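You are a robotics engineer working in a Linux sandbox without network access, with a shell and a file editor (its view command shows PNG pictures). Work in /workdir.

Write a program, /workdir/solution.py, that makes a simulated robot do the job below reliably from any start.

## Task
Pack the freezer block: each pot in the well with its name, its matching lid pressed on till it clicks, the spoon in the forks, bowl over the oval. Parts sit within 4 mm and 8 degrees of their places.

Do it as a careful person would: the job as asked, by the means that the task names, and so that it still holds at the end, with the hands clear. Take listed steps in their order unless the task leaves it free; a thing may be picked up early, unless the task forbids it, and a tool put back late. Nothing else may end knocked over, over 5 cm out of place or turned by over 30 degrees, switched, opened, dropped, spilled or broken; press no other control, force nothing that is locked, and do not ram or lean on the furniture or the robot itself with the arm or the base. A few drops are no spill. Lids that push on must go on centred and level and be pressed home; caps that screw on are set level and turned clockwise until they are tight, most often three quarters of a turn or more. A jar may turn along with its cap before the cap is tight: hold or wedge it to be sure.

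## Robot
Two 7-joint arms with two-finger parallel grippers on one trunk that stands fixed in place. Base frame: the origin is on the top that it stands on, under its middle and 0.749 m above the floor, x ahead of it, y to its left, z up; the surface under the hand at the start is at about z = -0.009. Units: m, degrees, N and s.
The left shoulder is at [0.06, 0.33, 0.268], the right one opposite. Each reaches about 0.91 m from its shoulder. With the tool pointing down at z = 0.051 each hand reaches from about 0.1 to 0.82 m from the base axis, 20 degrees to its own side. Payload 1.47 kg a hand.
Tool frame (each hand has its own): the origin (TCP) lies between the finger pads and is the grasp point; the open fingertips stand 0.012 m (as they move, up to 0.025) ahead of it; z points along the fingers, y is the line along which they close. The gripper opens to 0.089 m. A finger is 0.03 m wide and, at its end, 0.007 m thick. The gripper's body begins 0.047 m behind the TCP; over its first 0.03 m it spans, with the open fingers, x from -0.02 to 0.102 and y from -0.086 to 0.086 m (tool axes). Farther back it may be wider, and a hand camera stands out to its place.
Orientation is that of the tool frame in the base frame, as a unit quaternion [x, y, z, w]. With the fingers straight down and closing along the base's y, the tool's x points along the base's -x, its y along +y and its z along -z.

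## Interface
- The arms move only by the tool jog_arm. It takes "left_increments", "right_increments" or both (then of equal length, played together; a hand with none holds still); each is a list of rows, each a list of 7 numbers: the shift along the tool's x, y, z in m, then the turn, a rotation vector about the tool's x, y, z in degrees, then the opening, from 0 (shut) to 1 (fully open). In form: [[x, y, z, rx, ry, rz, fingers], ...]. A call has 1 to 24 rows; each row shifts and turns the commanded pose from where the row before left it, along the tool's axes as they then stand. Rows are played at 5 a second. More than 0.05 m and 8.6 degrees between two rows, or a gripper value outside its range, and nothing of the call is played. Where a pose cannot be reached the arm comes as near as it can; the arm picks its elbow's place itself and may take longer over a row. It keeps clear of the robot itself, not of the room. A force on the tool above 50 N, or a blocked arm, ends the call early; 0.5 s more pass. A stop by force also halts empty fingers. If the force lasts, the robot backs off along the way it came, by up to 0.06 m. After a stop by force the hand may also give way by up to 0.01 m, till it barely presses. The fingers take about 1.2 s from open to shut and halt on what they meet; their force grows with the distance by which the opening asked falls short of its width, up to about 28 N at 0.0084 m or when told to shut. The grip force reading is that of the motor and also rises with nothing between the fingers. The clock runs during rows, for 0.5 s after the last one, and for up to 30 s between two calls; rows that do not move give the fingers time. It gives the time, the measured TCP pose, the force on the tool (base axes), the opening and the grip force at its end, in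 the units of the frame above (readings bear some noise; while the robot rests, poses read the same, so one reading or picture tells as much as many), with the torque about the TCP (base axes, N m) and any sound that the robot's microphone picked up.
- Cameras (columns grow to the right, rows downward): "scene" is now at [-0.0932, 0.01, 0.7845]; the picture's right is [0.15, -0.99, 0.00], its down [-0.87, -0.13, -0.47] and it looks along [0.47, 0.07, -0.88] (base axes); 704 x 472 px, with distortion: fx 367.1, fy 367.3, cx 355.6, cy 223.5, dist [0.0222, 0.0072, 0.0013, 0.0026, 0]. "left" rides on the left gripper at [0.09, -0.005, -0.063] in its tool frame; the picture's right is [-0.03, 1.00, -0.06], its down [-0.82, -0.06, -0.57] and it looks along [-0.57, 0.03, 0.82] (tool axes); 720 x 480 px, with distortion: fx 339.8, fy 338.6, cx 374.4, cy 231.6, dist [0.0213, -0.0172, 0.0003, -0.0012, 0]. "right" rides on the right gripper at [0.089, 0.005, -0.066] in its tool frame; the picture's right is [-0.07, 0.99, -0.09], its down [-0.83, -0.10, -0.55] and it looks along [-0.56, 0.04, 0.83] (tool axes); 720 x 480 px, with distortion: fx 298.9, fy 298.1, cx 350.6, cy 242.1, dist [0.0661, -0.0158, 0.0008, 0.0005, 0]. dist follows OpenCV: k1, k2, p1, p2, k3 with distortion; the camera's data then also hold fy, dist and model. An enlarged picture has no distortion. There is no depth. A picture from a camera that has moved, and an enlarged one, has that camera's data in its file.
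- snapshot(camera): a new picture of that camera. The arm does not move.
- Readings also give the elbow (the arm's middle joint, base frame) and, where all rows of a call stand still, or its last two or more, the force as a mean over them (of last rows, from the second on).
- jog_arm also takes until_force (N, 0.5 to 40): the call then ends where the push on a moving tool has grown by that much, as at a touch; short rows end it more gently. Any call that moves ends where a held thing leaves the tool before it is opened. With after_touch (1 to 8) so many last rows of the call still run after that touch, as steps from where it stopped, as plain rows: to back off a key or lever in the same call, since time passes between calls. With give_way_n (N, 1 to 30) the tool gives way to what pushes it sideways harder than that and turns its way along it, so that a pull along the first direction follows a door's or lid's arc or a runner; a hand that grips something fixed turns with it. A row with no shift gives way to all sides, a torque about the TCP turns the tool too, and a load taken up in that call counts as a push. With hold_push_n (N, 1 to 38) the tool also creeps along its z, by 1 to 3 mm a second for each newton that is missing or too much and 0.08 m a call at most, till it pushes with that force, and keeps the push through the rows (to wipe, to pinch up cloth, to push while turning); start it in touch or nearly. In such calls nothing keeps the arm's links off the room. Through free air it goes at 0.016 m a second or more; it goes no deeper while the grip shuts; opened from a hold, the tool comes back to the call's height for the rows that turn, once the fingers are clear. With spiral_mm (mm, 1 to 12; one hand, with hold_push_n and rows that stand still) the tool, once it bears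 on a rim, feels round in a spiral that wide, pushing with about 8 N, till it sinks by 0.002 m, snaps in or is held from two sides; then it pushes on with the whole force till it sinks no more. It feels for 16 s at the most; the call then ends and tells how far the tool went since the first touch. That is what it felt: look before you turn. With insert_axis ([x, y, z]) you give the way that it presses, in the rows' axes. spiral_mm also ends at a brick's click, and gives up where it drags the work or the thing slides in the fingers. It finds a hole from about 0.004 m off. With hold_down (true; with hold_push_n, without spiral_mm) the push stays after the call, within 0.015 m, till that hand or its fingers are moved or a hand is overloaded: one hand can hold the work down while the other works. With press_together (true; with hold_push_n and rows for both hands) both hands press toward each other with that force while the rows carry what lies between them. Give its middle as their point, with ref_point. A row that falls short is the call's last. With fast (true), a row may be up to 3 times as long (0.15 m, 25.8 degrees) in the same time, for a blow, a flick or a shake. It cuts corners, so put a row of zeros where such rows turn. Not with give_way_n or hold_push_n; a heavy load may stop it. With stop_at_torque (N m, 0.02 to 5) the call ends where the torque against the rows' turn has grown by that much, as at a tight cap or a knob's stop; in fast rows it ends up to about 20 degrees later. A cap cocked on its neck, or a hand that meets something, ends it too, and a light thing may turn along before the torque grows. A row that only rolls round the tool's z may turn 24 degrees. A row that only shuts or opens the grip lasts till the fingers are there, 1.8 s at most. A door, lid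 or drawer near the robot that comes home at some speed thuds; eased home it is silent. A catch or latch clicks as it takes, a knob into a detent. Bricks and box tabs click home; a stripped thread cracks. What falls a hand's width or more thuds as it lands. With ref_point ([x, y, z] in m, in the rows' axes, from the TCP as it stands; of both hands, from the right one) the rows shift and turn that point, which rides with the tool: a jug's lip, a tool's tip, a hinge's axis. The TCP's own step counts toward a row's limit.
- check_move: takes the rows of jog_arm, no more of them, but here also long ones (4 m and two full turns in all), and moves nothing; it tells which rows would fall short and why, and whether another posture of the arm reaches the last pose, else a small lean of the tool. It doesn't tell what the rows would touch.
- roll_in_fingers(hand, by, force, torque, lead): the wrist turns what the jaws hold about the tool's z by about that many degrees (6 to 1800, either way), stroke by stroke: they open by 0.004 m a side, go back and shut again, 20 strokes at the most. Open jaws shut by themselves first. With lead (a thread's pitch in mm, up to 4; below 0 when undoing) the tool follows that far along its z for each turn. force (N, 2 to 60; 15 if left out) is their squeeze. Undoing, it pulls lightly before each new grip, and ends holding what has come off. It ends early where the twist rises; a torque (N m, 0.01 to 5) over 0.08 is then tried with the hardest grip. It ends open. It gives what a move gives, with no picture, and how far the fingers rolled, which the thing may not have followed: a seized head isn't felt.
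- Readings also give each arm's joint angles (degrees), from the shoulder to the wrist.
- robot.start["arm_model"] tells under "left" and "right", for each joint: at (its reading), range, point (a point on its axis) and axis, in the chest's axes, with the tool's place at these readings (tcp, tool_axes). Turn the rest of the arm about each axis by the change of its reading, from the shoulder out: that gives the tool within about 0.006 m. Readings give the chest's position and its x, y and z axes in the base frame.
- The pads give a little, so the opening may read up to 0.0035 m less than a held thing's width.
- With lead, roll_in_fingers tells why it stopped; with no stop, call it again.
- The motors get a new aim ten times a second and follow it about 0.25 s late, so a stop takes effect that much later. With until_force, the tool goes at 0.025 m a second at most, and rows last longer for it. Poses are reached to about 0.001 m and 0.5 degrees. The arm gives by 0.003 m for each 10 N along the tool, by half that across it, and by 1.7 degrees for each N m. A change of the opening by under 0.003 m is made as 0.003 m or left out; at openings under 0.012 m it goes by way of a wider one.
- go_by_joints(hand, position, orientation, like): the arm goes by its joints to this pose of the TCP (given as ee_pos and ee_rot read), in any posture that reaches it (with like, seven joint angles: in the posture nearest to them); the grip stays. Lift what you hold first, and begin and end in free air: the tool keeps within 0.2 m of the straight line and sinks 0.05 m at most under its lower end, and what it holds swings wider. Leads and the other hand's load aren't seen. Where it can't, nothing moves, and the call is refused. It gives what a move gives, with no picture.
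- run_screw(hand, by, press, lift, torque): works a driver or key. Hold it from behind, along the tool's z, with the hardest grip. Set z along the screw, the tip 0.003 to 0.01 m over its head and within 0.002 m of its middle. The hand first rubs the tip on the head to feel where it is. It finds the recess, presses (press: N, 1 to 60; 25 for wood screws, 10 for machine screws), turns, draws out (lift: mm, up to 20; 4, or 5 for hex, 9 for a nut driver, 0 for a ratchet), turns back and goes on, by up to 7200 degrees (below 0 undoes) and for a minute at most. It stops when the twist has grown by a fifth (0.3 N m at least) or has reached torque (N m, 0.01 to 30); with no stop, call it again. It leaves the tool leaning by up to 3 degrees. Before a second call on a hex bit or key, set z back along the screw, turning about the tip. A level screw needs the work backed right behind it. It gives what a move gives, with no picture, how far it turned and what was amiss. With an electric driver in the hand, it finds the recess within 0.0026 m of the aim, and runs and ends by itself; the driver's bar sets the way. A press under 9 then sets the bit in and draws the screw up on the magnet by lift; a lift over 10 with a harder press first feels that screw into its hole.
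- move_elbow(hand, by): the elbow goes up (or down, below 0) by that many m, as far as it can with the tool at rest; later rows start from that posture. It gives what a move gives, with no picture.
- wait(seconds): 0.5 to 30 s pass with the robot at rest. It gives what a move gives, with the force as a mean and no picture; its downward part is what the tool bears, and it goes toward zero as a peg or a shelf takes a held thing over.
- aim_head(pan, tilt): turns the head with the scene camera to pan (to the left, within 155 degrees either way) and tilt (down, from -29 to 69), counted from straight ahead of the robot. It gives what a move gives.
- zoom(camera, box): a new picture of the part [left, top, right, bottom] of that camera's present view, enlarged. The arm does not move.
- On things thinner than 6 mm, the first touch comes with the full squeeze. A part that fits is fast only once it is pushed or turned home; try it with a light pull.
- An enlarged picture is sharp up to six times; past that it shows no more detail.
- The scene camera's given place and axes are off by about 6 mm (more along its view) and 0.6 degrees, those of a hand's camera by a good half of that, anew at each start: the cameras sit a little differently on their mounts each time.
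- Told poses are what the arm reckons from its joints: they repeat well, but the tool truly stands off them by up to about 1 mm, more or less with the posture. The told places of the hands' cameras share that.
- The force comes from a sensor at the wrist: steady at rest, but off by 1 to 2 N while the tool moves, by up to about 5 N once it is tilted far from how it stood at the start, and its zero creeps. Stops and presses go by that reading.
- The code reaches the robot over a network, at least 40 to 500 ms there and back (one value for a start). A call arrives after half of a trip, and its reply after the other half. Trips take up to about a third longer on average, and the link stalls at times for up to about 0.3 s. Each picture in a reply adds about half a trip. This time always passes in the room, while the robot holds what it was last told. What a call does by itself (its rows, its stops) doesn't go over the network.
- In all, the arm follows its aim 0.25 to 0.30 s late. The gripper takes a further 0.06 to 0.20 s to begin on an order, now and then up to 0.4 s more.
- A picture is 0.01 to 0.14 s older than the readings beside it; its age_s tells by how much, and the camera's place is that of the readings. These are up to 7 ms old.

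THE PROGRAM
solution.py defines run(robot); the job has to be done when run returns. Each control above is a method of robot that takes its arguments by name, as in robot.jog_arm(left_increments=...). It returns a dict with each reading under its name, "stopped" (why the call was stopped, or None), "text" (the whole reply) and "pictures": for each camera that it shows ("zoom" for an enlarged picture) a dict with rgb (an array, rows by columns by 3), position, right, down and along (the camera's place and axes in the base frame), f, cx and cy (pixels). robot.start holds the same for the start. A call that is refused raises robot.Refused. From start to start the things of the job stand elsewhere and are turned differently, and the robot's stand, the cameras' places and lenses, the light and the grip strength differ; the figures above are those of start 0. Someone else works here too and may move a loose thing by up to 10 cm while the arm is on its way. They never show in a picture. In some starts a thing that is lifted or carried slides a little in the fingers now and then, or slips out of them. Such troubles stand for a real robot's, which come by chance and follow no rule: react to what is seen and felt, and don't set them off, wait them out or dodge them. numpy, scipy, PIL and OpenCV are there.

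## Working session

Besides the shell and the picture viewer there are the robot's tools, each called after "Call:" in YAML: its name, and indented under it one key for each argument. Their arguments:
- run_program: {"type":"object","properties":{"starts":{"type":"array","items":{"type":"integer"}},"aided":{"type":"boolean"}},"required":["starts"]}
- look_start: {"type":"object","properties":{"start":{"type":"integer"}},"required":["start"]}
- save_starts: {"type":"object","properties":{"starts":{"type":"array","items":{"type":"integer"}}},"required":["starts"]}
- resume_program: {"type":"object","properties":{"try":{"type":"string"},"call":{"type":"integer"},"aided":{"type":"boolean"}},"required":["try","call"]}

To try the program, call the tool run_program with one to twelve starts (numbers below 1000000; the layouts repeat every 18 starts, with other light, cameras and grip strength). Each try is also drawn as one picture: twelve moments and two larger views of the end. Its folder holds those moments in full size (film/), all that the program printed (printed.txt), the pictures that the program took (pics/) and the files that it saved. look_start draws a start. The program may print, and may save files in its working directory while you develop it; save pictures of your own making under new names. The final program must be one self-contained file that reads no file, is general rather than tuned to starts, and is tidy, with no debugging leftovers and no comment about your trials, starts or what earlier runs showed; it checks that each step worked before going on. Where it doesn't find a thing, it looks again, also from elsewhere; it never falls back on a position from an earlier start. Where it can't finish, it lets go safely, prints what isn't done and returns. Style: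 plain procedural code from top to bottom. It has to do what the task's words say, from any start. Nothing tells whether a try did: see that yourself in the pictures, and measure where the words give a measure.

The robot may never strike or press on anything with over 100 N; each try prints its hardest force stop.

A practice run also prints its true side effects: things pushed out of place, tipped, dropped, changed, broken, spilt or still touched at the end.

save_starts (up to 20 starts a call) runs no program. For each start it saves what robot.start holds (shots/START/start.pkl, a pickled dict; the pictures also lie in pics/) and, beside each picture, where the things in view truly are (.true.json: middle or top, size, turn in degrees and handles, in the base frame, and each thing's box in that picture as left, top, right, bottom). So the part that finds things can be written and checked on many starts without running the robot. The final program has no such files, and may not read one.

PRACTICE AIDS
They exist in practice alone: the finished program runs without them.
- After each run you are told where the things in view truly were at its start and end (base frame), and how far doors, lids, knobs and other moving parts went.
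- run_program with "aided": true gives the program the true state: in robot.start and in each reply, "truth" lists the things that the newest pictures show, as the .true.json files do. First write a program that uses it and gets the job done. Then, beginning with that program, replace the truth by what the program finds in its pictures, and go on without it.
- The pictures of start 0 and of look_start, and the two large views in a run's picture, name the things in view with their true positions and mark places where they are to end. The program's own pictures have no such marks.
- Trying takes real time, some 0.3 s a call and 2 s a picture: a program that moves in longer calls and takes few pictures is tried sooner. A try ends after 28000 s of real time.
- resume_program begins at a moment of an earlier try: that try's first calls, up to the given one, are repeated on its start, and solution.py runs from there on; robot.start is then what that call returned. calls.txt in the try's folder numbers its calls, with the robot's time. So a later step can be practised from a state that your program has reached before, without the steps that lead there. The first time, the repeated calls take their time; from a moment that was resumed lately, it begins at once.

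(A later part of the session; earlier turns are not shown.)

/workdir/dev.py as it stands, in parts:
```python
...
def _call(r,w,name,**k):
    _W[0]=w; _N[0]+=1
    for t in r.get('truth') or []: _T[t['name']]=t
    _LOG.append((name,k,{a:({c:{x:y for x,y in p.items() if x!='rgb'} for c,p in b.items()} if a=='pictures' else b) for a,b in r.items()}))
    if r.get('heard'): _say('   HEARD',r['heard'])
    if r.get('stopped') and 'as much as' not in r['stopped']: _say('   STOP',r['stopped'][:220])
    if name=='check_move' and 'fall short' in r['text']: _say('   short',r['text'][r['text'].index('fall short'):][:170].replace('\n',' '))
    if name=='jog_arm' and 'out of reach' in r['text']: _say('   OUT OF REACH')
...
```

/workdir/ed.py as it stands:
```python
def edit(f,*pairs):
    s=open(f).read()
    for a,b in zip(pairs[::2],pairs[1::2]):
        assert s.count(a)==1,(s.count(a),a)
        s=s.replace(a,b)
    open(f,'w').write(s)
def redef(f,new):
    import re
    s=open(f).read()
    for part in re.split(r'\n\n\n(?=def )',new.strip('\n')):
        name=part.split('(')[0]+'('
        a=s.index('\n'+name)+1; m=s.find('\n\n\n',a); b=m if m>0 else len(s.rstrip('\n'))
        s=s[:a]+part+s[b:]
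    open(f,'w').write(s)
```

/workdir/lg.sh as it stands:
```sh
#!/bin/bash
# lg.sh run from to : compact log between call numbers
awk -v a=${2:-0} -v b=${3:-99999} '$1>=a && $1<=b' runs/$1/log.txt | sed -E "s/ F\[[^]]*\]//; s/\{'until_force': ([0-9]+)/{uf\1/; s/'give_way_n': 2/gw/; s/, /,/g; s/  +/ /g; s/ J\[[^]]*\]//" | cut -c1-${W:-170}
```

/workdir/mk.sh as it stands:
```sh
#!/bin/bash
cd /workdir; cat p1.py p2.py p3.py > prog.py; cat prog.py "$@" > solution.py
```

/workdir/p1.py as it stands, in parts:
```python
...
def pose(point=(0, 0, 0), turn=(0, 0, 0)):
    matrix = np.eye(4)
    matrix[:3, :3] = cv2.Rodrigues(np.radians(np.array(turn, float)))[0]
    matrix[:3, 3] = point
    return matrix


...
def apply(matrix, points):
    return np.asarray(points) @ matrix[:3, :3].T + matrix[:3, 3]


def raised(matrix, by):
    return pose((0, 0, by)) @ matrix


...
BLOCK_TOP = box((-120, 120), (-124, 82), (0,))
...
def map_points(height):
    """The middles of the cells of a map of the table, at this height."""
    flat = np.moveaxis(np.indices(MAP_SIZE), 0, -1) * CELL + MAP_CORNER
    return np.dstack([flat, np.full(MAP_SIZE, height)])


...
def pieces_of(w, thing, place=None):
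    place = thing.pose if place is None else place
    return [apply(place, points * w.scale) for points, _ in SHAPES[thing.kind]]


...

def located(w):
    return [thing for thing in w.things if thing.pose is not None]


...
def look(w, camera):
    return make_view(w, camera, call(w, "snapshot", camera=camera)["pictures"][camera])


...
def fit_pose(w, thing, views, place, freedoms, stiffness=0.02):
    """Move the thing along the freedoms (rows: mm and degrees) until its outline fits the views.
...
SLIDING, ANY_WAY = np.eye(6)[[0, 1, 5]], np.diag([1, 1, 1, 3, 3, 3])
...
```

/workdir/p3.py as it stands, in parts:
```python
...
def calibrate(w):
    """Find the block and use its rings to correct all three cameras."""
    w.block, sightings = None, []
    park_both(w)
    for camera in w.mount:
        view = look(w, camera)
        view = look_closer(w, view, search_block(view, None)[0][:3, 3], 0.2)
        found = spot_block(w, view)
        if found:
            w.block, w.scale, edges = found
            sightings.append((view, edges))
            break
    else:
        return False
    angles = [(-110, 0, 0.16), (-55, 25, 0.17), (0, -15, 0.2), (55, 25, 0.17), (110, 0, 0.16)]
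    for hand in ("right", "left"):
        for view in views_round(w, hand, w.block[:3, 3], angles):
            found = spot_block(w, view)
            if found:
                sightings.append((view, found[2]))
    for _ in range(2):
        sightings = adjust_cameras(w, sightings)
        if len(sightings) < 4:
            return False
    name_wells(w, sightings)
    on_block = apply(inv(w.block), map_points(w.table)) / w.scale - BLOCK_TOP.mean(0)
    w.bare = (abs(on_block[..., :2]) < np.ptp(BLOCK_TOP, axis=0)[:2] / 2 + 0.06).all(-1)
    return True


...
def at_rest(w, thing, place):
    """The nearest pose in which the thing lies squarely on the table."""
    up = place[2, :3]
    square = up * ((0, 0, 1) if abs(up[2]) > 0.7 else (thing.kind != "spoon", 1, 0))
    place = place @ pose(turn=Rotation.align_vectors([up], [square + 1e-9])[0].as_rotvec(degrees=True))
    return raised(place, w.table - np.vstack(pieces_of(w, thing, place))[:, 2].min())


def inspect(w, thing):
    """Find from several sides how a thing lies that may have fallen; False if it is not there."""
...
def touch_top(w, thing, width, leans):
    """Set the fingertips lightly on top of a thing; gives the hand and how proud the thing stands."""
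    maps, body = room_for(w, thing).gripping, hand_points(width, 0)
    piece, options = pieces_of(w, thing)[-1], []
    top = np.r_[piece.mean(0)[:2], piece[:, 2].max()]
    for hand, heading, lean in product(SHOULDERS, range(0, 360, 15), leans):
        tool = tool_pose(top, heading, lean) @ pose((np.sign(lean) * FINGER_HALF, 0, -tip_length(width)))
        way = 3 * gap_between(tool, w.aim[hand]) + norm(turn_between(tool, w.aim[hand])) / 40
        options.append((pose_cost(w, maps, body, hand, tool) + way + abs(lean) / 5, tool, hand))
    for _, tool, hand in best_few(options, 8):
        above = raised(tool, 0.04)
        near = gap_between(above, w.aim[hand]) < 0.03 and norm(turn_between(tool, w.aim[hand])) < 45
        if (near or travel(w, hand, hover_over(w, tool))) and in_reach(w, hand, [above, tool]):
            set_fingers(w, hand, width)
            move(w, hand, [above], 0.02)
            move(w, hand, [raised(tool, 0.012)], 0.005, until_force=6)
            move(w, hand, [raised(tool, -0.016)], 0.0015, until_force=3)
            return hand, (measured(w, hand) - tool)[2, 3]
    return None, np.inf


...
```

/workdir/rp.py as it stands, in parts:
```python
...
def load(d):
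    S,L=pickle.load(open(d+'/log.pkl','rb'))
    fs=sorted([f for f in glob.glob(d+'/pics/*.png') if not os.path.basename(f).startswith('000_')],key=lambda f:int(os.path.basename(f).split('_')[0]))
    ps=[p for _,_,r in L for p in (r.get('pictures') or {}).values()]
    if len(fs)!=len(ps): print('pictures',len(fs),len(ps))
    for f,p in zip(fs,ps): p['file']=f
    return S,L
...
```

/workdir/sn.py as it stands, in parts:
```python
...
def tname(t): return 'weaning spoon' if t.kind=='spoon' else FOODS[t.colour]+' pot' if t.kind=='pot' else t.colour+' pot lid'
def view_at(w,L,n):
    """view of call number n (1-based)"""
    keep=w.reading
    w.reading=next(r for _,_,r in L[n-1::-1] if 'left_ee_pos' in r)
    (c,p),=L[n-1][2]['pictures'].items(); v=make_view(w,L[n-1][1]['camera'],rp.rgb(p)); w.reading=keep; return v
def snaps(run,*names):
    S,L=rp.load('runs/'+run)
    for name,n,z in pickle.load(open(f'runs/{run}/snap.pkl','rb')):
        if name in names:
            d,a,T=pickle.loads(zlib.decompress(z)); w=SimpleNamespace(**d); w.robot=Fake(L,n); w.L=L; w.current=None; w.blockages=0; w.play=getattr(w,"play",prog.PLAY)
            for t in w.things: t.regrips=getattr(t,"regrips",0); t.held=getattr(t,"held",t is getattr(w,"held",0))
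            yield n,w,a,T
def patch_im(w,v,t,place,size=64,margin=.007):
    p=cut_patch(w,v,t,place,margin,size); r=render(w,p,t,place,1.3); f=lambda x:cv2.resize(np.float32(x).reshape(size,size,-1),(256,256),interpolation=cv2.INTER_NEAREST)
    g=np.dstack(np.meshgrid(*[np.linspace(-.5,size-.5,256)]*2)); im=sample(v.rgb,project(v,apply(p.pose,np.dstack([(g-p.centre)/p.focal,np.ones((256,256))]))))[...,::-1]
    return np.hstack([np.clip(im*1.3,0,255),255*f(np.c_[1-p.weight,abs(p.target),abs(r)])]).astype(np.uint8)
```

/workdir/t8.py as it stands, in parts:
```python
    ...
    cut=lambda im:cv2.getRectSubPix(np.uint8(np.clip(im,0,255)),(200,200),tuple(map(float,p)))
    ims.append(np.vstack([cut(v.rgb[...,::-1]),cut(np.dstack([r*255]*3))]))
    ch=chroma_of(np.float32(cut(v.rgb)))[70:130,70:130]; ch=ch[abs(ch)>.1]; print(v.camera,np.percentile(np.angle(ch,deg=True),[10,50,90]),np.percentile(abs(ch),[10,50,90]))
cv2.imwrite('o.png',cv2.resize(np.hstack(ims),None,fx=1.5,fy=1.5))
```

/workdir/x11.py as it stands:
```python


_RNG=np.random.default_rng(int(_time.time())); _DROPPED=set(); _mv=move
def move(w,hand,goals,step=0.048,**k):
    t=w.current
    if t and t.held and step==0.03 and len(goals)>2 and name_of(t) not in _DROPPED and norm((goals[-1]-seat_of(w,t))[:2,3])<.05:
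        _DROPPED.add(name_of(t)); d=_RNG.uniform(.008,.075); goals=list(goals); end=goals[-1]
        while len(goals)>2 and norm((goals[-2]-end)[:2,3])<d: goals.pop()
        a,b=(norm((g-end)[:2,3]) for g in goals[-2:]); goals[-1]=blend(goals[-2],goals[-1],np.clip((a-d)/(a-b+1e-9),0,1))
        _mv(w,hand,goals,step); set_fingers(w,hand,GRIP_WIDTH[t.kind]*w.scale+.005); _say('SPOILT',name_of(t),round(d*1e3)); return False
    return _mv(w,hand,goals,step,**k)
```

```bash
cd /workdir && export OMP_NUM_THREADS=1 OPENBLAS_NUM_THREADS=1; sed -i 's/\[raised(tool, -0.016)\]/[raised(tool, -0.02)]/' p3.py; ./mk.sh dev.py; cat > t11.py <<'EOF'
from sn import *
import sys
run,N=sys.argv[1],int(sys.argv[2])
def cv(w,point):
    n=w.robot.n; V=[]
    while len(V)<3 and w.L[n][0]!='check_move' and w.L[n][1].get('camera')!='scene':
        n+=1
        if w.L[n-1][0]=='snapshot': V.append(view_at(w,w.L,n)); w.T.update({x['name']:x for x in w.L[n-1][2].get('truth',[])})
    return V
prog.close_views=cv
n,w,a,T=[s for s in snaps(run,'inspect') if s[0]<N][-1]
t,=a; w.T=T; V=cv(w,None); c=np.array(T[tname(t)]['centre']); print(inspect(w,t)); place=t.pose if t.pose is not None else pose(c); t.pose=None
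print([round(fit_pose(w,t,[v],place,SLIDING,9)[1],2) for v in V])
cv2.imwrite('o.png',cv2.resize(np.hstack([patch_im(w,v,t,place) for v in V]),None,fx=.75,fy=.75))
EOF
python3 t11.py 027_start25 126
```

```text
pictures 46 45
True
[np.float64(1.0), np.float64(0.21), np.float64(1.19)]
```

View /workdir/o.png

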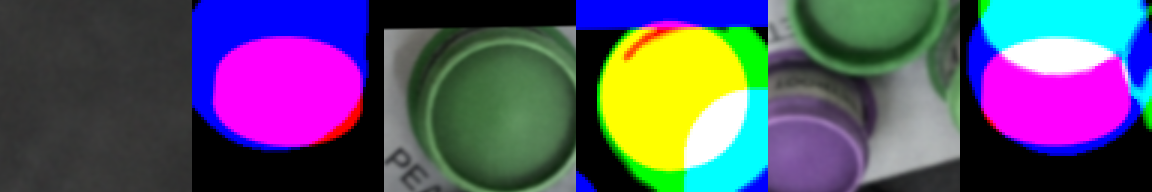

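```bash
cd /workdir && cat rp.py; ls runs/027_start25/pics | head -4; ls runs/027_start25/pics | tail -3
```

```text
import pickle,glob,cv2,numpy as np,re,os
def load(d):
    S,L=pickle.load(open(d+'/log.pkl','rb'))
    fs=sorted([f for f in glob.glob(d+'/pics/*.png') if not os.path.basename(f).startswith('000_')],key=lambda f:int(os.path.basename(f).split('_')[0]))
    ps=[p for _,_,r in L for p in (r.get('pictures') or {}).values()]
    if len(fs)!=len(ps): print('pictures',len(fs),len(ps))
    for f,p in zip(fs,ps): p['file']=f
    return S,L
def rgb(p): return dict(p,rgb=cv2.imread(p['file'])[...,::-1].copy())
219_left.json
219_left.png
225_right.json
225_right.png
541_right.png
546_right.json
546_right.png
```

```bash
cd /workdir && export OMP_NUM_THREADS=1 OPENBLAS_NUM_THREADS=1; sed -i 's/for f,p in zip(fs,ps)/for f,p in zip(fs[::-1],ps[::-1])/' rp.py; python3 t11.py 027_start25 126
```

```text
pictures 46 45
True
[np.float64(0.06), np.float64(0.04), np.float64(0.12)]
```

View /workdir/o.png

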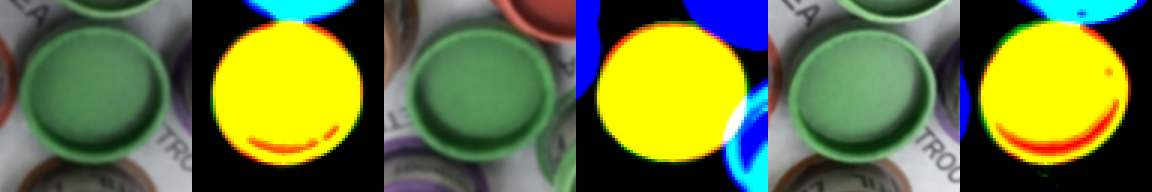

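```bash
cd /workdir && export OMP_NUM_THREADS=1 OPENBLAS_NUM_THREADS=1; cat > e1.py <<'EOF'
from ed import *
edit('p1.py','def located(w):','''def over_block(w, points, margin):
    offsets = apply(inv(w.block), points) / w.scale - BLOCK_TOP.mean(0)
    return (abs(offsets) < np.ptp(BLOCK_TOP, axis=0) / 2 + margin)[..., :2].all(-1)


def located(w):''')
edit('p3.py','''    on_block = apply(inv(w.block), map_points(w.table)) / w.scale - BLOCK_TOP.mean(0)
    w.bare = (abs(on_block[..., :2]) < np.ptp(BLOCK_TOP, axis=0)[:2] / 2 + 0.06).all(-1)
''','''    w.bare = over_block(w, map_points(w.table), 0.06)
''','lies squarely on the table."""','lies squarely on the table or the block."""',
'''    return raised(place, w.table - np.vstack(pieces_of(w, thing, place))[:, 2].min())
''','''    ground = w.block[2, 3] if over_block(w, place[:3, 3], 0) else w.table
    return raised(place, ground - np.vstack(pieces_of(w, thing, place))[:, 2].min())
''')
edit('x11.py','_RNG.uniform(.008,.075)','_RNG.uniform(.004,.11)')
EOF
python3 e1.py; ./mk.sh dev.py x11.py
```

```text
(no output)
```

Call:
run_program:
  starts: [36,38,41,44,45,47]
  aided: true

```text
start 36: the program ran to its end; ended at 1790 s after 1145 calls; force stops 0; side effects: none; picture: runs/028_start36/film.png
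truly, at the start (base frame, m): freezer block middle [0.314, 0.151, 0.01], turned -89.0 degrees; carrot pot middle [0.552, 0.25, 0.014], turned -111.0 degrees; pea pot middle [0.47, 0.12, 0.014], turned -115.0 degrees; beetroot pot middle [0.423, 0.397, 0.014], turned 172.0 degrees; pumpkin pot middle [0.085, 0.18, 0.014], turned 24.0 degrees; tomato pot middle [0.284, 0.523, 0.014], turned 6.0 degrees; lentil pot middle [0.606, 0.313, 0.014], turned 15.0 degrees; weaning spoon middle [0.262, -0.243, -0.002], turned 0.0 degrees; orange pot lid middle [0.112, 0.005, -0.003], turned -178.0 degrees; green pot lid middle [0.381, -0.1, -0.003], turned -21.0 degrees; purple pot lid middle [0.492, -0.196, -0.003], turned -132.0 degrees; yellow pot lid middle [0.25, -0.329, -0.003], turned -137.0 degrees; red pot lid middle [0.327, -0.356, -0.003], turned -17.0 degrees; brown pot lid middle [0.118, -0.186, -0.003], turned 172.0 degrees
truly, at the end (base frame, m): freezer block middle [0.315, 0.151, 0.01], turned -89.0 degrees; carrot pot middle [0.377, 0.234, 0.022], turned -164.0 degrees; pea pot middle [0.378, 0.152, 0.022], turned -17.0 degrees; beetroot pot middle [0.379, 0.07, 0.022], turned 114.0 degrees; pumpkin pot middle [0.294, 0.232, 0.022], turned 37.0 degrees; tomato pot middle [0.295, 0.151, 0.022], turned -77.0 degrees; lentil pot middle [0.296, 0.07, 0.022], turned -26.0 degrees; weaning spoon middle [0.178, 0.054, 0.001], turned -75.0 degrees; orange pot lid middle [0.377, 0.234, 0.046], turned -116.0 degrees; green pot lid middle [0.378, 0.152, 0.046], turned -125.0 degrees; purple pot lid middle [0.379, 0.07, 0.046], turned -109.0 degrees; yellow pot lid middle [0.294, 0.232, 0.046], turned -79.0 degrees; red pot lid middle [0.295, 0.151, 0.046], turned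 -15.0 degrees; brown pot lid middle [0.296, 0.07, 0.046], turned 177.0 degrees
Not done: spoon
calls 1137 cpu 201

start 38: the program ran to its end; ended at 1671 s after 879 calls; force stops 0; side effects: none; picture: runs/028_start38/film.png
truly, at the start (base frame, m): freezer block middle [0.306, 0.035, 0.013], turned -72.0 degrees; carrot pot middle [0.486, -0.055, 0.018], turned 1.0 degrees; pea pot middle [0.566, 0.091, 0.018], turned -163.0 degrees; beetroot pot middle [0.478, 0.082, 0.018], turned -177.0 degrees; pumpkin pot middle [0.512, 0.276, 0.018], turned -122.0 degrees; tomato pot middle [0.074, 0.135, 0.018], turned -22.0 degrees; lentil pot middle [0.389, 0.264, 0.018], turned -164.0 degrees; weaning spoon middle [0.549, -0.509, 0.001], turned 138.0 degrees; orange pot lid middle [0.615, -0.265, 0.0], turned -163.0 degrees; green pot lid middle [0.572, -0.024, 0.0], turned 154.0 degrees; purple pot lid middle [0.467, -0.278, 0.0], turned 89.0 degrees; yellow pot lid middle [0.276, -0.316, 0.0], turned 76.0 degrees; red pot lid middle [0.215, -0.193, 0.0], turned 124.0 degrees; brown pot lid middle [0.434, -0.429, 0.0], turned -58.0 degrees; desk calendar middle [0.662, 0.458, 0.059], turned -38.0 degrees
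truly, at the end (base frame, m): freezer block middle [0.303, 0.034, 0.013], turned -73.0 degrees; carrot pot middle [0.341, 0.131, 0.026], turned 49.0 degrees; pea pot middle [0.365, 0.052, 0.026], turned -172.0 degrees; beetroot pot middle [0.39, -0.025, 0.026], turned 176.0 degrees; pumpkin pot middle [0.26, 0.106, 0.026], turned -173.0 degrees; tomato pot middle [0.284, 0.029, 0.026], turned -45.0 degrees; lentil pot middle [0.308, -0.051, 0.026], turned 142.0 degrees; weaning spoon middle [0.222, 0.007, 0.026], turned -72.0 degrees; orange pot lid middle [0.341, 0.131, 0.05], turned -54.0 degrees; green pot lid middle [0.365, 0.052, 0.05], turned -83.0 degrees; purple pot lid middle [0.39, -0.025, 0.05], turned 108.0 degrees; yellow pot lid middle [0.26, 0.106, 0.05], turned 6.0 degrees; red pot lid middle [0.284, 0.029, 0.05], turned 61.0 degrees; brown pot lid middle [0.308, -0.051, 0.05], turned 44.0 degrees
The freezer block is packed.
calls 879 cpu 153

start 41: the program ran to its end; ended at 1476 s after 843 calls; force stops 0; side effects: none; picture: runs/028_start41/film.png
truly, at the start (base frame, m): freezer block middle [0.209, -0.091, 0.017], turned -110.0 degrees; carrot pot middle [0.138, 0.17, 0.021], turned 19.0 degrees; pea pot middle [0.446, 0.251, 0.021], turned 177.0 degrees; beetroot pot middle [0.422, -0.059, 0.021], turned -72.0 degrees; pumpkin pot middle [0.323, 0.085, 0.021], turned 171.0 degrees; tomato pot middle [0.551, 0.027, 0.021], turned -55.0 degrees; lentil pot middle [0.405, 0.057, 0.021], turned 167.0 degrees; weaning spoon middle [0.303, -0.505, 0.006], turned -78.0 degrees; orange pot lid middle [0.488, -0.33, 0.005], turned -44.0 degrees; purple pot lid middle [0.398, -0.512, 0.005], turned 99.0 degrees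; yellow pot lid middle [0.433, -0.184, 0.005], turned -17.0 degrees; red pot lid middle [0.358, -0.316, 0.005], turned -32.0 degrees; brown pot lid middle [0.293, -0.379, 0.005], turned -126.0 degrees
truly, at the end (base frame, m): freezer block middle [0.207, -0.091, 0.017], turned -110.0 degrees; carrot pot middle [0.289, -0.039, 0.029], turned -40.0 degrees; pea pot middle [0.262, -0.111, 0.029], turned 126.0 degrees; beetroot pot middle [0.236, -0.184, 0.029], turned -87.0 degrees; pumpkin pot middle [0.215, -0.012, 0.029], turned 176.0 degrees; tomato pot middle [0.189, -0.083, 0.029], turned -73.0 degrees; lentil pot middle [0.162, -0.156, 0.029], turned 135.0 degrees; weaning spoon middle [0.132, -0.062, 0.029], turned -111.0 degrees; orange pot lid middle [0.289, -0.039, 0.051], turned -47.0 degrees; green pot lid middle [0.262, -0.111, 0.051], turned -67.0 degrees; purple pot lid middle [0.236, -0.184, 0.051], turned 137.0 degrees; yellow pot lid middle [0.215, -0.012, 0.051], turned 2.0 degrees; red pot lid middle [0.189, -0.083, 0.051], turned 128.0 degrees; brown pot lid middle [0.162, -0.156, 0.051], turned -45.0 degrees
The freezer block is packed.
calls 841 cpu 136

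start 44: the program ran to its end; ended at 1437 s after 861 calls; force stops 0; side effects: none; picture: runs/028_start44/film.png
truly, at the start (base frame, m): freezer block middle [0.338, 0.263, 0.012], turned -82.0 degrees; pea pot middle [0.153, 0.255, 0.016], turned -19.0 degrees; beetroot pot middle [0.497, 0.378, 0.016], turned -85.0 degrees; pumpkin pot middle [0.357, 0.604, 0.016], turned 79.0 degrees; tomato pot middle [0.552, 0.264, 0.016], turned -104.0 degrees; lentil pot middle [0.549, 0.497, 0.016], turned 71.0 degrees; weaning spoon middle [0.506, -0.142, 0.0], turned 117.0 degrees; orange pot lid middle [0.172, -0.074, -0.002], turned -150.0 degrees; green pot lid middle [0.278, 0.009, -0.002], turned -158.0 degrees; purple pot lid middle [0.516, 0.072, -0.002], turned 172.0 degrees; yellow pot lid middle [0.103, 0.037, -0.002], turned 3.0 degrees; red pot lid middle [0.512, 0.208, -0.002], turned -36.0 degrees; brown pot lid middle [0.485, -0.001, -0.002], turned -39.0 degrees; desk calendar middle [0.629, 0.739, 0.056], turned -37.0 degrees
truly, at the end (base frame, m): freezer block middle [0.339, 0.263, 0.012], turned -82.0 degrees; carrot pot middle [0.394, 0.355, 0.025], turned -37.0 degrees; pea pot middle [0.404, 0.271, 0.025], turned -35.0 degrees; beetroot pot middle [0.416, 0.187, 0.025], turned 118.0 degrees; pumpkin pot middle [0.307, 0.345, 0.025], turned 63.0 degrees; tomato pot middle [0.318, 0.261, 0.025], turned -109.0 degrees; lentil pot middle [0.329, 0.177, 0.025], turned 0.0 degrees; weaning spoon middle [0.251, 0.253, 0.025], turned -82.0 degrees; orange pot lid middle [0.394, 0.355, 0.049], turned -91.0 degrees; green pot lid middle [0.404, 0.271, 0.049], turned 179.0 degrees; purple pot lid middle [0.416, 0.187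, 0.049], turned 160.0 degrees; yellow pot lid middle [0.307, 0.345, 0.049], turned 80.0 degrees; red pot lid middle [0.318, 0.261, 0.049], turned 24.0 degrees; brown pot lid middle [0.329, 0.177, 0.049], turned -27.0 degrees
The freezer block is packed.
calls 861 cpu 140

start 45: the program ran to its end; ended at 1439 s after 1051 calls; force stops 0; side effects: none; picture: runs/028_start45/film.png
truly, at the start (base frame, m): freezer block middle [0.356, -0.235, 0.015], turned -94.0 degrees; carrot pot middle [0.514, -0.211, 0.02], turned -156.0 degrees; pea pot middle [0.677, -0.074, 0.02], turned -108.0 degrees; beetroot pot middle [0.099, 0.07, 0.02], turned -159.0 degrees; pumpkin pot middle [0.161, -0.106, 0.02], turned 94.0 degrees; tomato pot middle [0.459, 0.017, 0.02], turned -168.0 degrees; lentil pot middle [0.355, 0.037, 0.02], turned 144.0 degrees; weaning spoon middle [0.485, -0.718, 0.002], turned 79.0 degrees; orange pot lid middle [0.39, -0.589, 0.001], turned -146.0 degrees; green pot lid middle [0.372, -0.416, 0.001], turned 51.0 degrees; purple pot lid middle [0.174, -0.227, 0.001], turned 134.0 degrees; red pot lid middle [0.252, -0.563, 0.001], turned 72.0 degrees; brown pot lid middle [0.517, -0.382, 0.001], turned -98.0 degrees
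truly, at the end (base frame, m): freezer block middle [0.354, -0.235, 0.015], turned -94.0 degrees; carrot pot middle [0.428, -0.153, 0.028], turned -46.0 degrees; pea pot middle [0.422, -0.239, 0.028], turned -118.0 degrees; beetroot pot middle [0.415, -0.326, 0.028], turned 171.0 degrees; pumpkin pot middle [0.34, -0.146, 0.028], turned 93.0 degrees; tomato pot middle [0.331, -0.233, 0.028], turned 174.0 degrees; lentil pot middle [0.327, -0.32, 0.028], turned 108.0 degrees; weaning spoon middle [0.264, -0.226, 0.028], turned -94.0 degrees; orange pot lid middle [0.428, -0.153, 0.053], turned -97.0 degrees; green pot lid middle [0.422, -0.239, 0.053], turned 70.0 degrees; purple pot lid middle [0.415, -0.326, 0.053], turned 86.0 degrees; yellow pot lid middle [0.34, -0.146, 0.053], turned 87.0 degrees; red pot lid middle [0.327, -0.32, 0.053], turned 163.0 degrees; brown pot lid middle [0.34, -0.003, 0.001], turned -75.0 degrees
Not done: tomato lid, lentil lid
calls 1049 cpu 174

start 47: the program ran to its end; ended at 1503 s after 859 calls; force stops 1, the hardest at 72 N; side effects: none; picture: runs/028_start47/film.png
truly, at the start (base frame, m): freezer block middle [0.387, 0.029, 0.015], turned 137.0 degrees; carrot pot middle [0.584, 0.248, 0.019], turned 178.0 degrees; pea pot middle [0.389, 0.482, 0.019], turned 129.0 degrees; beetroot pot middle [0.277, 0.432, 0.019], turned -48.0 degrees; pumpkin pot middle [0.551, 0.356, 0.019], turned 160.0 degrees; tomato pot middle [0.471, 0.198, 0.019], turned -38.0 degrees; lentil pot middle [0.54, 0.116, 0.019], turned 111.0 degrees; weaning spoon middle [-0.072, -0.12, 0.004], turned -15.0 degrees; orange pot lid middle [0.23, 0.19, 0.003], turned 33.0 degrees; green pot lid middle [0.237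, -0.074, 0.003], turned 170.0 degrees; purple pot lid middle [0.09, 0.116, 0.003], turned -29.0 degrees; yellow pot lid middle [0.138, -0.028, 0.003], turned 90.0 degrees; red pot lid middle [0.365, -0.16, 0.003], turned 122.0 degrees; brown pot lid middle [0.281, -0.329, 0.003], turned -59.0 degrees
truly, at the end (base frame, m): freezer block middle [0.381, 0.022, 0.015], turned 135.0 degrees; carrot pot middle [0.394, -0.075, 0.027], turned 139.0 degrees; pea pot middle [0.34, -0.021, 0.027], turned 67.0 degrees; beetroot pot middle [0.285, 0.033, 0.027], turned -92.0 degrees; pumpkin pot middle [0.449, -0.018, 0.027], turned 127.0 degrees; tomato pot middle [0.395, 0.035, 0.027], turned 145.0 degrees; lentil pot middle [0.341, 0.091, 0.027], turned -133.0 degrees; weaning spoon middle [0.438, 0.08, 0.027], turned 135.0 degrees; orange pot lid middle [0.394, -0.075, 0.049], turned 96.0 degrees; green pot lid middle [0.34, -0.021, 0.049], turned -176.0 degrees; purple pot lid middle [0.285, 0.033, 0.049], turned 2.0 degrees; yellow pot lid middle [0.449, -0.018, 0.049], turned 50.0 degrees; red pot lid middle [0.395, 0.035, 0.049], turned 150.0 degrees; brown pot lid middle [0.341, 0.091, 0.049], turned -14.0 degrees
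The freezer block is packed.
calls 858 cpu 157
```

```bash
cd /workdir; python3 story.py 028_start{36,38,41,44,45,47} | awk 'NF>8 || /==|FAILED/' | cut -c1-330
```

```text
== 028_start36
FAILED pea pot | REFUSED@84 SWING@84 Pl0 DROP73@107 iFAIL@116 iFAIL@130 iFAIL@145
PACKED pumpkin pot | REFUSED@291 SWING@291 Pl-20 DROP49@304 i@318:16/17 Pr0
PACKED tomato lid | Pr-10 DROP107@394 i@403:0/180 t-8.3 HANDOVER_right_left_True@430
PACKED carrot lid | Pl0 DROP16@459 i@468:90/90 Pr45 i@494:0/180 t-13.2 Pl0 MOVED pickF Pl0 insF insF insF i@550:0/180 t-9.0 HANDOVER_left_right_True@575
PACKED beetroot lid | Pr0 DROP96@603 i@613:0/0 t-1.2 Pl0
PACKED pumpkin lid | Pr-10 DROP81@660 i@670:45/47 Pl60 i@694:0/0 t-0.7 Pl-10
PACKED lentil lid | REFUSED@728 SWING@728 REFUSED@728 SWING@728 REFUSED@728 SWING@728 REFUSED@729 SWING@729 REFUSED@729 SWING@729 REFUSED@729 SWING@729 Pl-27 DROP102@740 i@749:0/0 t-0.9 Pr0
FAILED spoon ? | Pl0 DROP101@799 iFAIL@811 iFAIL@827 iFAIL@841 SWING@854 iFAIL@856 SWING@868 SWING@870 iFAIL@872
PACKED pea pot | i@883:90/87 Pl-10 DRIFT@894 DRIFT@895 DRIFT@897 DRIFT@899 i@908:0/0 Pl0
PACKED pea lid | Pl0 DROP26@936 i@945:48/47 Pl-27 i@968:0/0 t-0.9 Pl0
FAILED spoon ? | iFAIL@1018 iFAIL@1032 iFAIL@1047 SWING@1061 iFAIL@1063
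FAILED spoon ? | iFAIL@1084 iFAIL@1099 SWING@1113 iFAIL@1115 SWING@1130 iFAIL@1132
== 028_start38
PACKED pea pot | Pl0 DROP95@63 i@72:90/87 Pl60 pickF i@89:90/87 Pl60 pickF i@106:90/87 Pl60 pickF i@123:90/87 Pl-20 i@147:0/0 Pl0
PACKED carrot pot | Pl0 DROP67@217 i@226:90/87 Pl-27 i@250:0/0 Pl0
PACKED pea lid | Pl0 DROP54@399 i@408:44/46 Pl32 i@432:0/0 t-0.4 Pl0
PACKED tomato lid | Pl0 DROP89@477 i@486:0/180 t-8.7 HANDOVER_left_right_True@512
PACKED carrot lid | Pr0 DROP26@541 i@551:46/47 Pl60 i@575:0/0 t-0.5 Pl0
PACKED beetroot lid | Pr0 DROP87@621 i@630:33/145 Pl-27 i@655:0/175 t-11.0 HANDOVER_left_right_True@681
PACKED pumpkin lid | Pr-10 DROP108@709 i@718:0/163E t-8.8 HANDOVER_right_left_True@743
PACKED lentil lid | Pr0 DROP76@773 i@782:0/0 t-0.8 Pl0
PACKED spoon [220.7, | Pr0 DROP67@832 i@843:0/0 Pl10 Pl0
== 028_start41
PACKED carrot pot | REFUSED@162 SWING@162 Pr10 DROP67@174 i@183:90/87 NOPLAN NOPLAN t-1.0 DRAG_right_carrot_pot@190 i@199:90/87 Pr-27 DRIFT@210 DRIFT@212 i@223:0/0 Pr0
PACKED beetroot pot | Pl0 DROP18@256 i@265:0/0 Pl0 SLIP i@284:0/0
PACKED lentil pot | Pl0 DROP36@339 REFUSED@341 SWING@341 i@350:0/0 Pl0
PACKED pea lid | Pr-20 DROP54@383 i@392:45/46 Pr45 i@416:0/0 t-0.2 Pr0
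PACKED tomato lid | Pr-10 DROP89@463 i@474:0/180 t-8.1 HANDOVER_left_right_True@500
PACKED carrot lid | Pr0 DROP26@530 i@541:0/180 t-7.8 HANDOVER_left_right_True@567
PACKED beetroot lid | Pr-10 DROP87@596 i@605:0/0 t-0.2 Pl10
PACKED pumpkin lid | Pr0 DROP108@654 i@663:0/0 t-0.2 Pr0
PACKED lentil lid | Pr-10 DROP76@709 i@723:0/180 tinf Pl10 i@747:0/180 t-7.9 HANDOVER_right_left_True@773
PACKED spoon [132.0, | Pr0 SLIP DROP67@810 i@819:0/0 Pr0 DRIFT@830 DRIFT@832 DRIFT@835
== 028_start44
PACKED beetroot pot | Pl0 DROP18@224 i@233:117/59E Pl-27 i@257:180/180 Pl60 i@282:87/87 Pl-10 i@306:0/0 Pl0
PACKED pea lid | Pl0 DROP54@416 i@425:23/23 Pl0 i@448:0/0 t-0.0 Pl0
PACKED tomato lid | Pl0 DROP89@493 i@502:48/131 Pl32 i@525:0/180 t-8.4 HANDOVER_left_right_True@550
PACKED carrot lid | Pl0 DROP26@583 i@592:0/180 t-8.3 HANDOVER_left_right_True@619 Pl0
PACKED beetroot lid | Pl0 DROP87@664 i@673:0/0 t0.1 Pl0
PACKED pumpkin lid | Pl-20 DROP108@719 i@728:0/0 t-0.1 Pl-10
PACKED lentil lid | Pr0 DROP76@774 i@784:0/0 t-0.1 Pr0
== 028_start45
PACKED carrot pot | Pr0 DROP58@177 i@186:90/87 Pr-27 DRIFT@197 DRIFT@199 i@210:0/0 Pr0 MOVED pickF Pr0 SLIP i@233:0/0 Pl0
PACKED beetroot pot | Pr0 DROP43@265 i@274:90/87 Pr-10 SLIP i@301:0/0 Pr0
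PACKED pumpkin pot | Pr-10 SLIP DROP94@330 i@341:0/0 Pl0
PACKED pea lid | Pr0 DROP36@395 i@404:0/0 t-0.5 Pr0
FAILED tomato lid | Pr0 DROP88@450 iFAIL@459 SWING@472 iFAIL@475 SWING@490 iFAIL@492 SWING@507 iFAIL@509 iFAIL@524
PACKED carrot lid | Pr0 DROP63@536 i@545:44/47 Pr-27 i@568:0/0 t-0.7 Pr0 SLIP i@597:0/0 t-0.6 Pr0
PACKED beetroot lid | Pr-20 DROP59@643 i@652:45/47 Pr-27 i@675:0/0 t-0.8 Pr0
PACKED pumpkin lid | Pr-27 DROP77@721 i@730:0/0 t-0.6 Pr0
FAILED lentil lid | Pr0 DROP54@775 i@784:0/180 t-9.0 HANDOVER_right_left_True@810 insF insF insF i@845:0/0
PACKED spoon [264.0, | Pr0 DROP49@858 i@867:0/0 Pr-27 pickF i@881:2/0 Pl32 REFUSED@899 SWING@899 Pr-27
FAILED tomato lid | SWING@935 iFAIL@938 iFAIL@952 iFAIL@965 iFAIL@978
FAILED lentil lid | 
FAILED tomato lid | SWING@993 iFAIL@995 SWING@1010 iFAIL@1012 SWING@1027 iFAIL@1029 SWING@1043 iFAIL@1045
FAILED lentil lid | 
== 028_start47
PACKED tomato pot | Pl0 DROP84@103 i@112:180/180 Pr60 i@137:90/87 Pl32 DRIFT@151 DRIFT@153 i@163:0/0 Pr0
PACKED pumpkin pot | Pl0 DROP100@277 SWING@281 i@290:0/0 Pr0
PACKED lentil pot | Pl0 pickF i@325:180/0 Pl60 i@350:90/87 Pl70 DROP31@363 i@372:0/0 Pr0
PACKED pea lid | Pl0 DROP79@405 i@414:0/0 t-1.0 Pl0
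PACKED tomato lid | Pl0 DROP102@460 i@469:41/42 Pl-27 i@492:0/0 t-1.3 Pl0
PACKED carrot lid | Pr0 DROP24@539 i@548:46/47 Pl-27 i@574:0/0 t-1.3 Pl0
PACKED beetroot lid | REFUSED@610 SWING@610 Pr0 DROP48@621 i@630:0/0 t-0.3 Pl0
PACKED pumpkin lid | Pl0 DROP64@678 i@688:41/42 Pr32 SLIP i@708:0/0 t-0.3 Pr0
PACKED lentil lid | Pr-10 DROP103@754 i@763:0/0 t-0.5 Pr0
PACKED spoon [437.3, | Pr0 Pl0 DROP16@828 i@837:0/0 Pr0
```

```bash
cd /workdir; grep -n "STOP" runs/028_start47/log.txt | cut -c1-140; W=170 ./lg.sh 028_start47 308 345 | grep -v "block True"
```

```text
135:281 490s    STOP stopped (right hand): the force on the tool passed its limit at 72 N (the readings are from after the stop); the comman
184:387 698s    STOP stopped in row 5 (right hand): it sank and bears again, or is held from two sides; the commanded pose is now the measur
354:699 1229s    STOP stopped in row 14 (right hand): the held thing left the tool; the commanded pose is now the measured one
311 544s PLAN lentil pot ('left',[-24.05,0.52,0.05,4.05,0.0,0.0,-0.0])
312 544s track lentil pot [538.5,116.2,20.0] tilt 0.0 err [-1.5,0.2,1.0] truetilt 0 0.06
314 546s track lentil pot [538.6,116.3,20.0] tilt 0.0 err [-1.4,0.3,1.0] truetilt 0 0.05
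315 550s move True {uf6} left [538.9,116.0,47.9] w60.0 off [0.3,-0.3,-0.1]
316 552s pick False left [538.7,116.0,47.6] w33.9
325 566s INSPECT True lentil pot [606.8,68.9,20.0] tilt 180.0 TUMBLED err [-0.2,0.9,1.0] truetilt 0 0.2
328 581s PLAN lentil pot ('left',[-3.74,0.59,0.03,-96.26,0.0,60.0,-0.0])
329 581s track lentil pot [605.6,67.6,20.0] tilt 180.0 err [-1.4,-0.4,1.0] truetilt 0 0.15
331 584s track lentil pot [606.2,68.8,20.0] tilt 180.0 err [-0.8,0.8,1.0] truetilt 0 0.09
332 589s move True {uf6} left [608.8,79.3,25.9] w60.0 off [0.5,-1.6,0.4]
333 590s pick True left [608.6,79.7,25.2] w46.7
334 590s held [1.7,0.1,10.0] change [0.6,-0.4,-2.3] 1.4 lentil pot [606.8,70.3,21.6] tilt 178.6 err [-0.2,1.3,1.6] truetilt 0 0.01
339 600s held [1.5,0.3,10.2] change [-0.2,0.1,0.1] 0.2 lentil pot [593.9,92.5,34.5] tilt 89.7 err [0.9,2.5,1.5] truetilt 91 0.03
340 603s move False {uf4} left [594.9,96.1,32.3] w46.7 off [-0.0,0.4,11.1]
```

```bash
cd /workdir && export OMP_NUM_THREADS=1 OPENBLAS_NUM_THREADS=1; sed -i "s/ims.append(np.vstack(\[cut(v.rgb\[...,::-1\]),cut(np.dstack(\[r\*255\]\*3))\]))/o=np.maximum(v.hidden,silhouette(v,[q for x in located(w) if x is not t for q in pieces_of(w,x)],MM)); ims.append(np.hstack([cut(v.rgb[...,::-1]),cut(np.dstack([o*255,r*255,r*255]))]))/; s/cv2.imwrite('o.png',cv2.resize(np.hstack(ims),None,fx=1.5,fy=1.5))/cv2.imwrite(sys.argv[3],np.hstack(ims))/; s/ch=ch\[abs(ch)>.1\]; print/ch=ch[abs(ch)>.1]; len(ch) and print/" t8.py; python3 t8.py 028_start36 116 o1.png;  python3 t8.py 028_start36 811 o2.png; python3 t8.py 028_start45 459 o3.png; python3 t8.py 028_start47 325 o4.png; python3 -c "
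import cv2,numpy as np
cv2.imwrite('o.png',np.vstack([cv2.imread(f'o{i}.png') for i in (1,2,3,4)]))"
```

```text
108 [0.45 0.13 0.05] [0.61 0.1  0.01] tint 122.05563176752987 0.2520362945055741
left [ 96.95 101.68 105.54] [0.13 0.16 0.18]
left [ 99.31 101.47 104.22] [0.15 0.16 0.18]
800 [0.18 0.06 0.04] [0.18 0.05 0.  ] tint -9.653272382768176 0.19032532795994792
right [-12.85 -10.44  -7.59] [0.11 0.13 0.13]
right [-13.41 -10.89  -4.72] [0.1  0.12 0.13]
451 [ 0.33 -0.32  0.07] [ 0.33 -0.32  0.05] tint 5.183433333810889 0.36474832704852506
right [2.86 3.76 4.34] [0.31 0.34 0.36]
right [0.95 2.72 4.08] [0.22 0.3  0.35]
right [3.47 4.11 4.61] [0.34 0.37 0.38]
317 [0.54 0.12 0.02] [0.61 0.07 0.02] tint 22.92400030650536 0.2018052424747814
left [22.62 24.4  27.46] [0.14 0.2  0.22]
left [20.1  21.79 23.69] [0.15 0.17 0.19]
left [22.3  24.01 25.77] [0.14 0.2  0.21]
```

View /workdir/o.png

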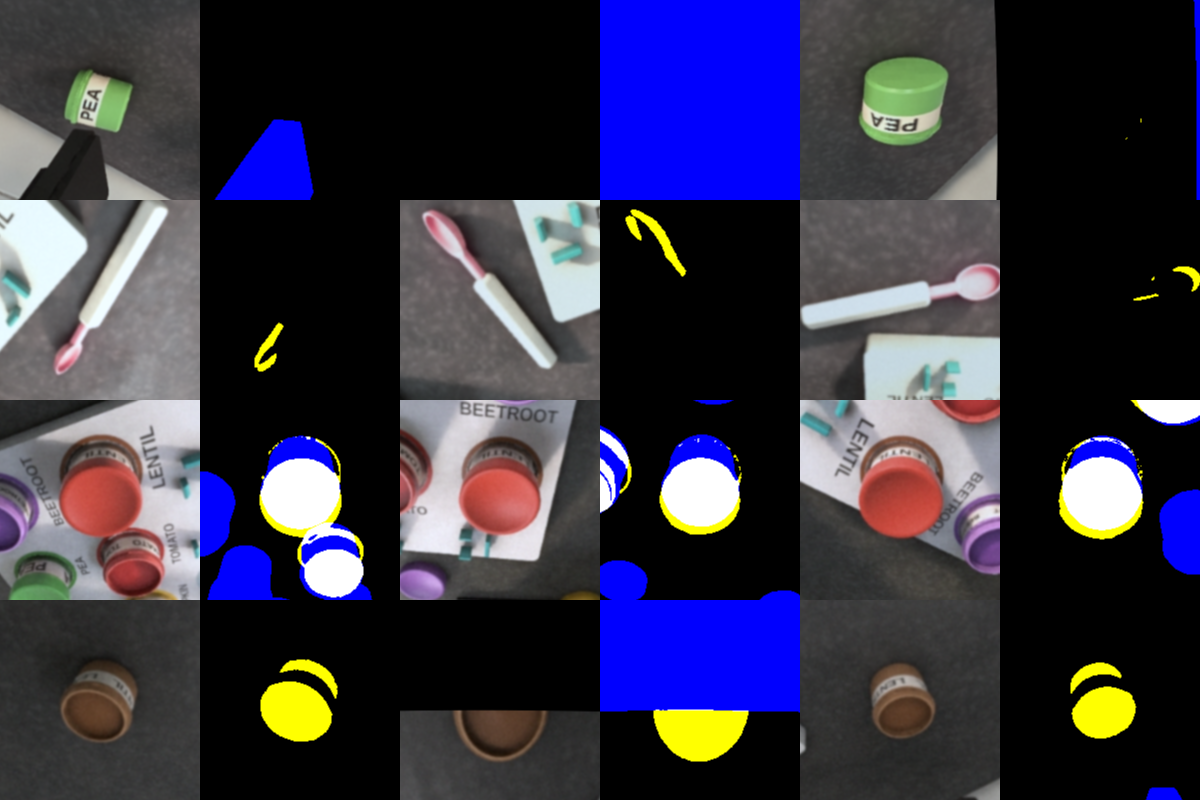

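```bash
cd /workdir && export OMP_NUM_THREADS=1 OPENBLAS_NUM_THREADS=1; awk '$1>=275 && $1<=283' runs/028_start47/log.txt | cut -c1-220; cat > t9.py <<'EOF'
from sn import *
S,L=rp.load('runs/028_start47')
for n in range(277,284):
    nm,k,r=L[n-1]
    if 'left_ee_pos' in r: print(n,nm,k.get('hand'),np.array(k.get('position',0)),'L',r['left_ee_pos'],np.round(r['left_joint angles']).astype(int),'R',r['right_ee_pos'],np.round(r['right_joint angles']).astype(int))
print(L[280][2]['text'][:600])
EOF
python3 t9.py; W=170 ./lg.sh 028_start38 72 90 | grep -v "block True"; grep walls runs/028_start47/log.txt | tail -1
```

```text
277 483s SPOILT pumpkin pot 100
281 490s    STOP stopped (right hand): the force on the tool passed its limit at 72 N (the readings are from after the stop); the commanded pose is now the measured one
281 490s   SWING FAILED [24.43, 0.53, 0.18, -110.32, -0.0, -8.0, -0.0] right [490.5, -256.6, 506.9] w60.9 F[-0.8, 0.1, -0.5] J[8, -14, 1, 91, 2, 87, 32]
277 jog_arm None 0 L [0.5363, -0.0651, 0.0684] [ 30  40  12  88 -10  53   7] R [0.3931, -0.3291, 0.5994] [  0 -26   0  84   0 100   0]
278 jog_arm None 0 L [0.5358, -0.0653, 0.1174] [30 36 13 86 -9 59  6] R [0.3931, -0.329, 0.5994] [  0 -26   0  84   0 100   0]
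279 jog_arm None 0 L [0.5356, -0.0653, 0.1583] [30 33 13 84 -8 64  6] R [0.3931, -0.3291, 0.5994] [  0 -26   0  84   0 100   0]
280 go_by_joints left [0.39 0.33 0.6 ] L [0.3918, 0.3301, 0.6007] [  0 -26   0  84   0 100   0] R [0.3931, -0.3288, 0.5994] [  0 -26   0  84   0 100   0]
281 go_by_joints right [ 0.54 -0.08  0.18] L [0.3924, 0.3302, 0.6001] [  0 -26   0  84   0 100   0] R [0.4905, -0.2566, 0.5069] [  8 -14   1  91   2  87  32]
282 go_by_joints right [ 0.54 -0.06  0.18] L [0.3921, 0.3302, 0.6003] [  0 -26   0  84   0 100   0] R [0.5374, -0.0636, 0.1823] [29 23  0 92  0 72  0]
283 jog_arm None 0 L [0.3923, 0.3298, 0.6002] [  0 -26   0  84   0 100   0] R [0.5363, -0.0647, 0.1824] [29 23  0 93  0 72  0]
time_s: 489.7
left_ee_pos: [0.3924, 0.3302, 0.6001]
left_ee_rot: [0.981, 0.0, 0.191, 0.001]
left_contact_force: [0.3, -0.3, 0.5]
left_torque: [0.03, 0.05, 0.01]
left_width: 0.0531
left_grip_force: 0.0
left_joint angles: [0.0, -26.1, -0.1, 84.4, 0.1, 99.6, 0.0]
left_elbow: [-0.0219, 0.33, 0.554]
right_ee_pos: [0.4905, -0.2566, 0.5069]
right_ee_rot: [0.969, -0.199, 0.131, -0.067]
right_contact_force: [-0.8, 0.1, -0.5]
right_torque: [-0.01, -0.13, -0.02]
right_width: 0.0609
right_grip_force: 0.1
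right_joint angles: [7.5, -14.4, 0.8, 90.8, 2.3, 86.8, 31.8]
right_elbow: [0.0381, -0.3319, 0.565]
che
72 97s INSPECT True pea pot [443.7,171.9,19.9] tilt 90.0 TUMBLED err [-0.3,-0.1,0.9] truetilt 87 0.08
75 110s PLAN pea pot ('left',[2.23,0.54,0.04,-132.65,0.0,60.0,0.0])
76 110s track pea pot [443.4,172.1,19.9] tilt 90.0 err [-0.6,0.1,0.9] truetilt 87 0.12
78 113s track pea pot [444.1,172.1,19.9] tilt 90.0 err [0.1,0.1,0.9] truetilt 87 0.08
79 117s move False {uf6} left [459.1,187.6,47.5] w64.0 off [1.3,-0.6,11.2]
79 117s pick False left [459.1,187.6,47.5] w64.0
89 133s INSPECT True pea pot [444.2,172.0,19.9] tilt 90.0 TUMBLED err [0.2,-0.0,0.9] truetilt 87 0.59
52 53s walls [ -40.   50. -130.] [0.6  1.03 0.39]
```

```bash
cd /workdir && ls runs/028_start47/film | tr '\n' ' '; python3 -c "
import cv2,numpy as np,glob
f=sorted(glob.glob('runs/028_start47/film/*.png'))
a=cv2.imread(f[-1]); print(a.shape); b=cv2.imread('runs/028_start47/pics/000_scene.png'); c=cv2.imread(sorted(glob.glob('runs/028_start47/pics/*_right.png'))[2])
cv2.imwrite('o.png',np.hstack([cv2.resize(x,(int(x.shape[1]*330/x.shape[0]),330)) for x in (a,b,c)]))"
```

```text
00_0s.png 01_58s.png 02_158s.png 03_302s.png 04_447s.png 05_629s.png 06_766s.png 07_1041s.png 08_1148s.png 09_1275s.png 10_1439s.png 11_1503s.png (400, 640, 3)
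```

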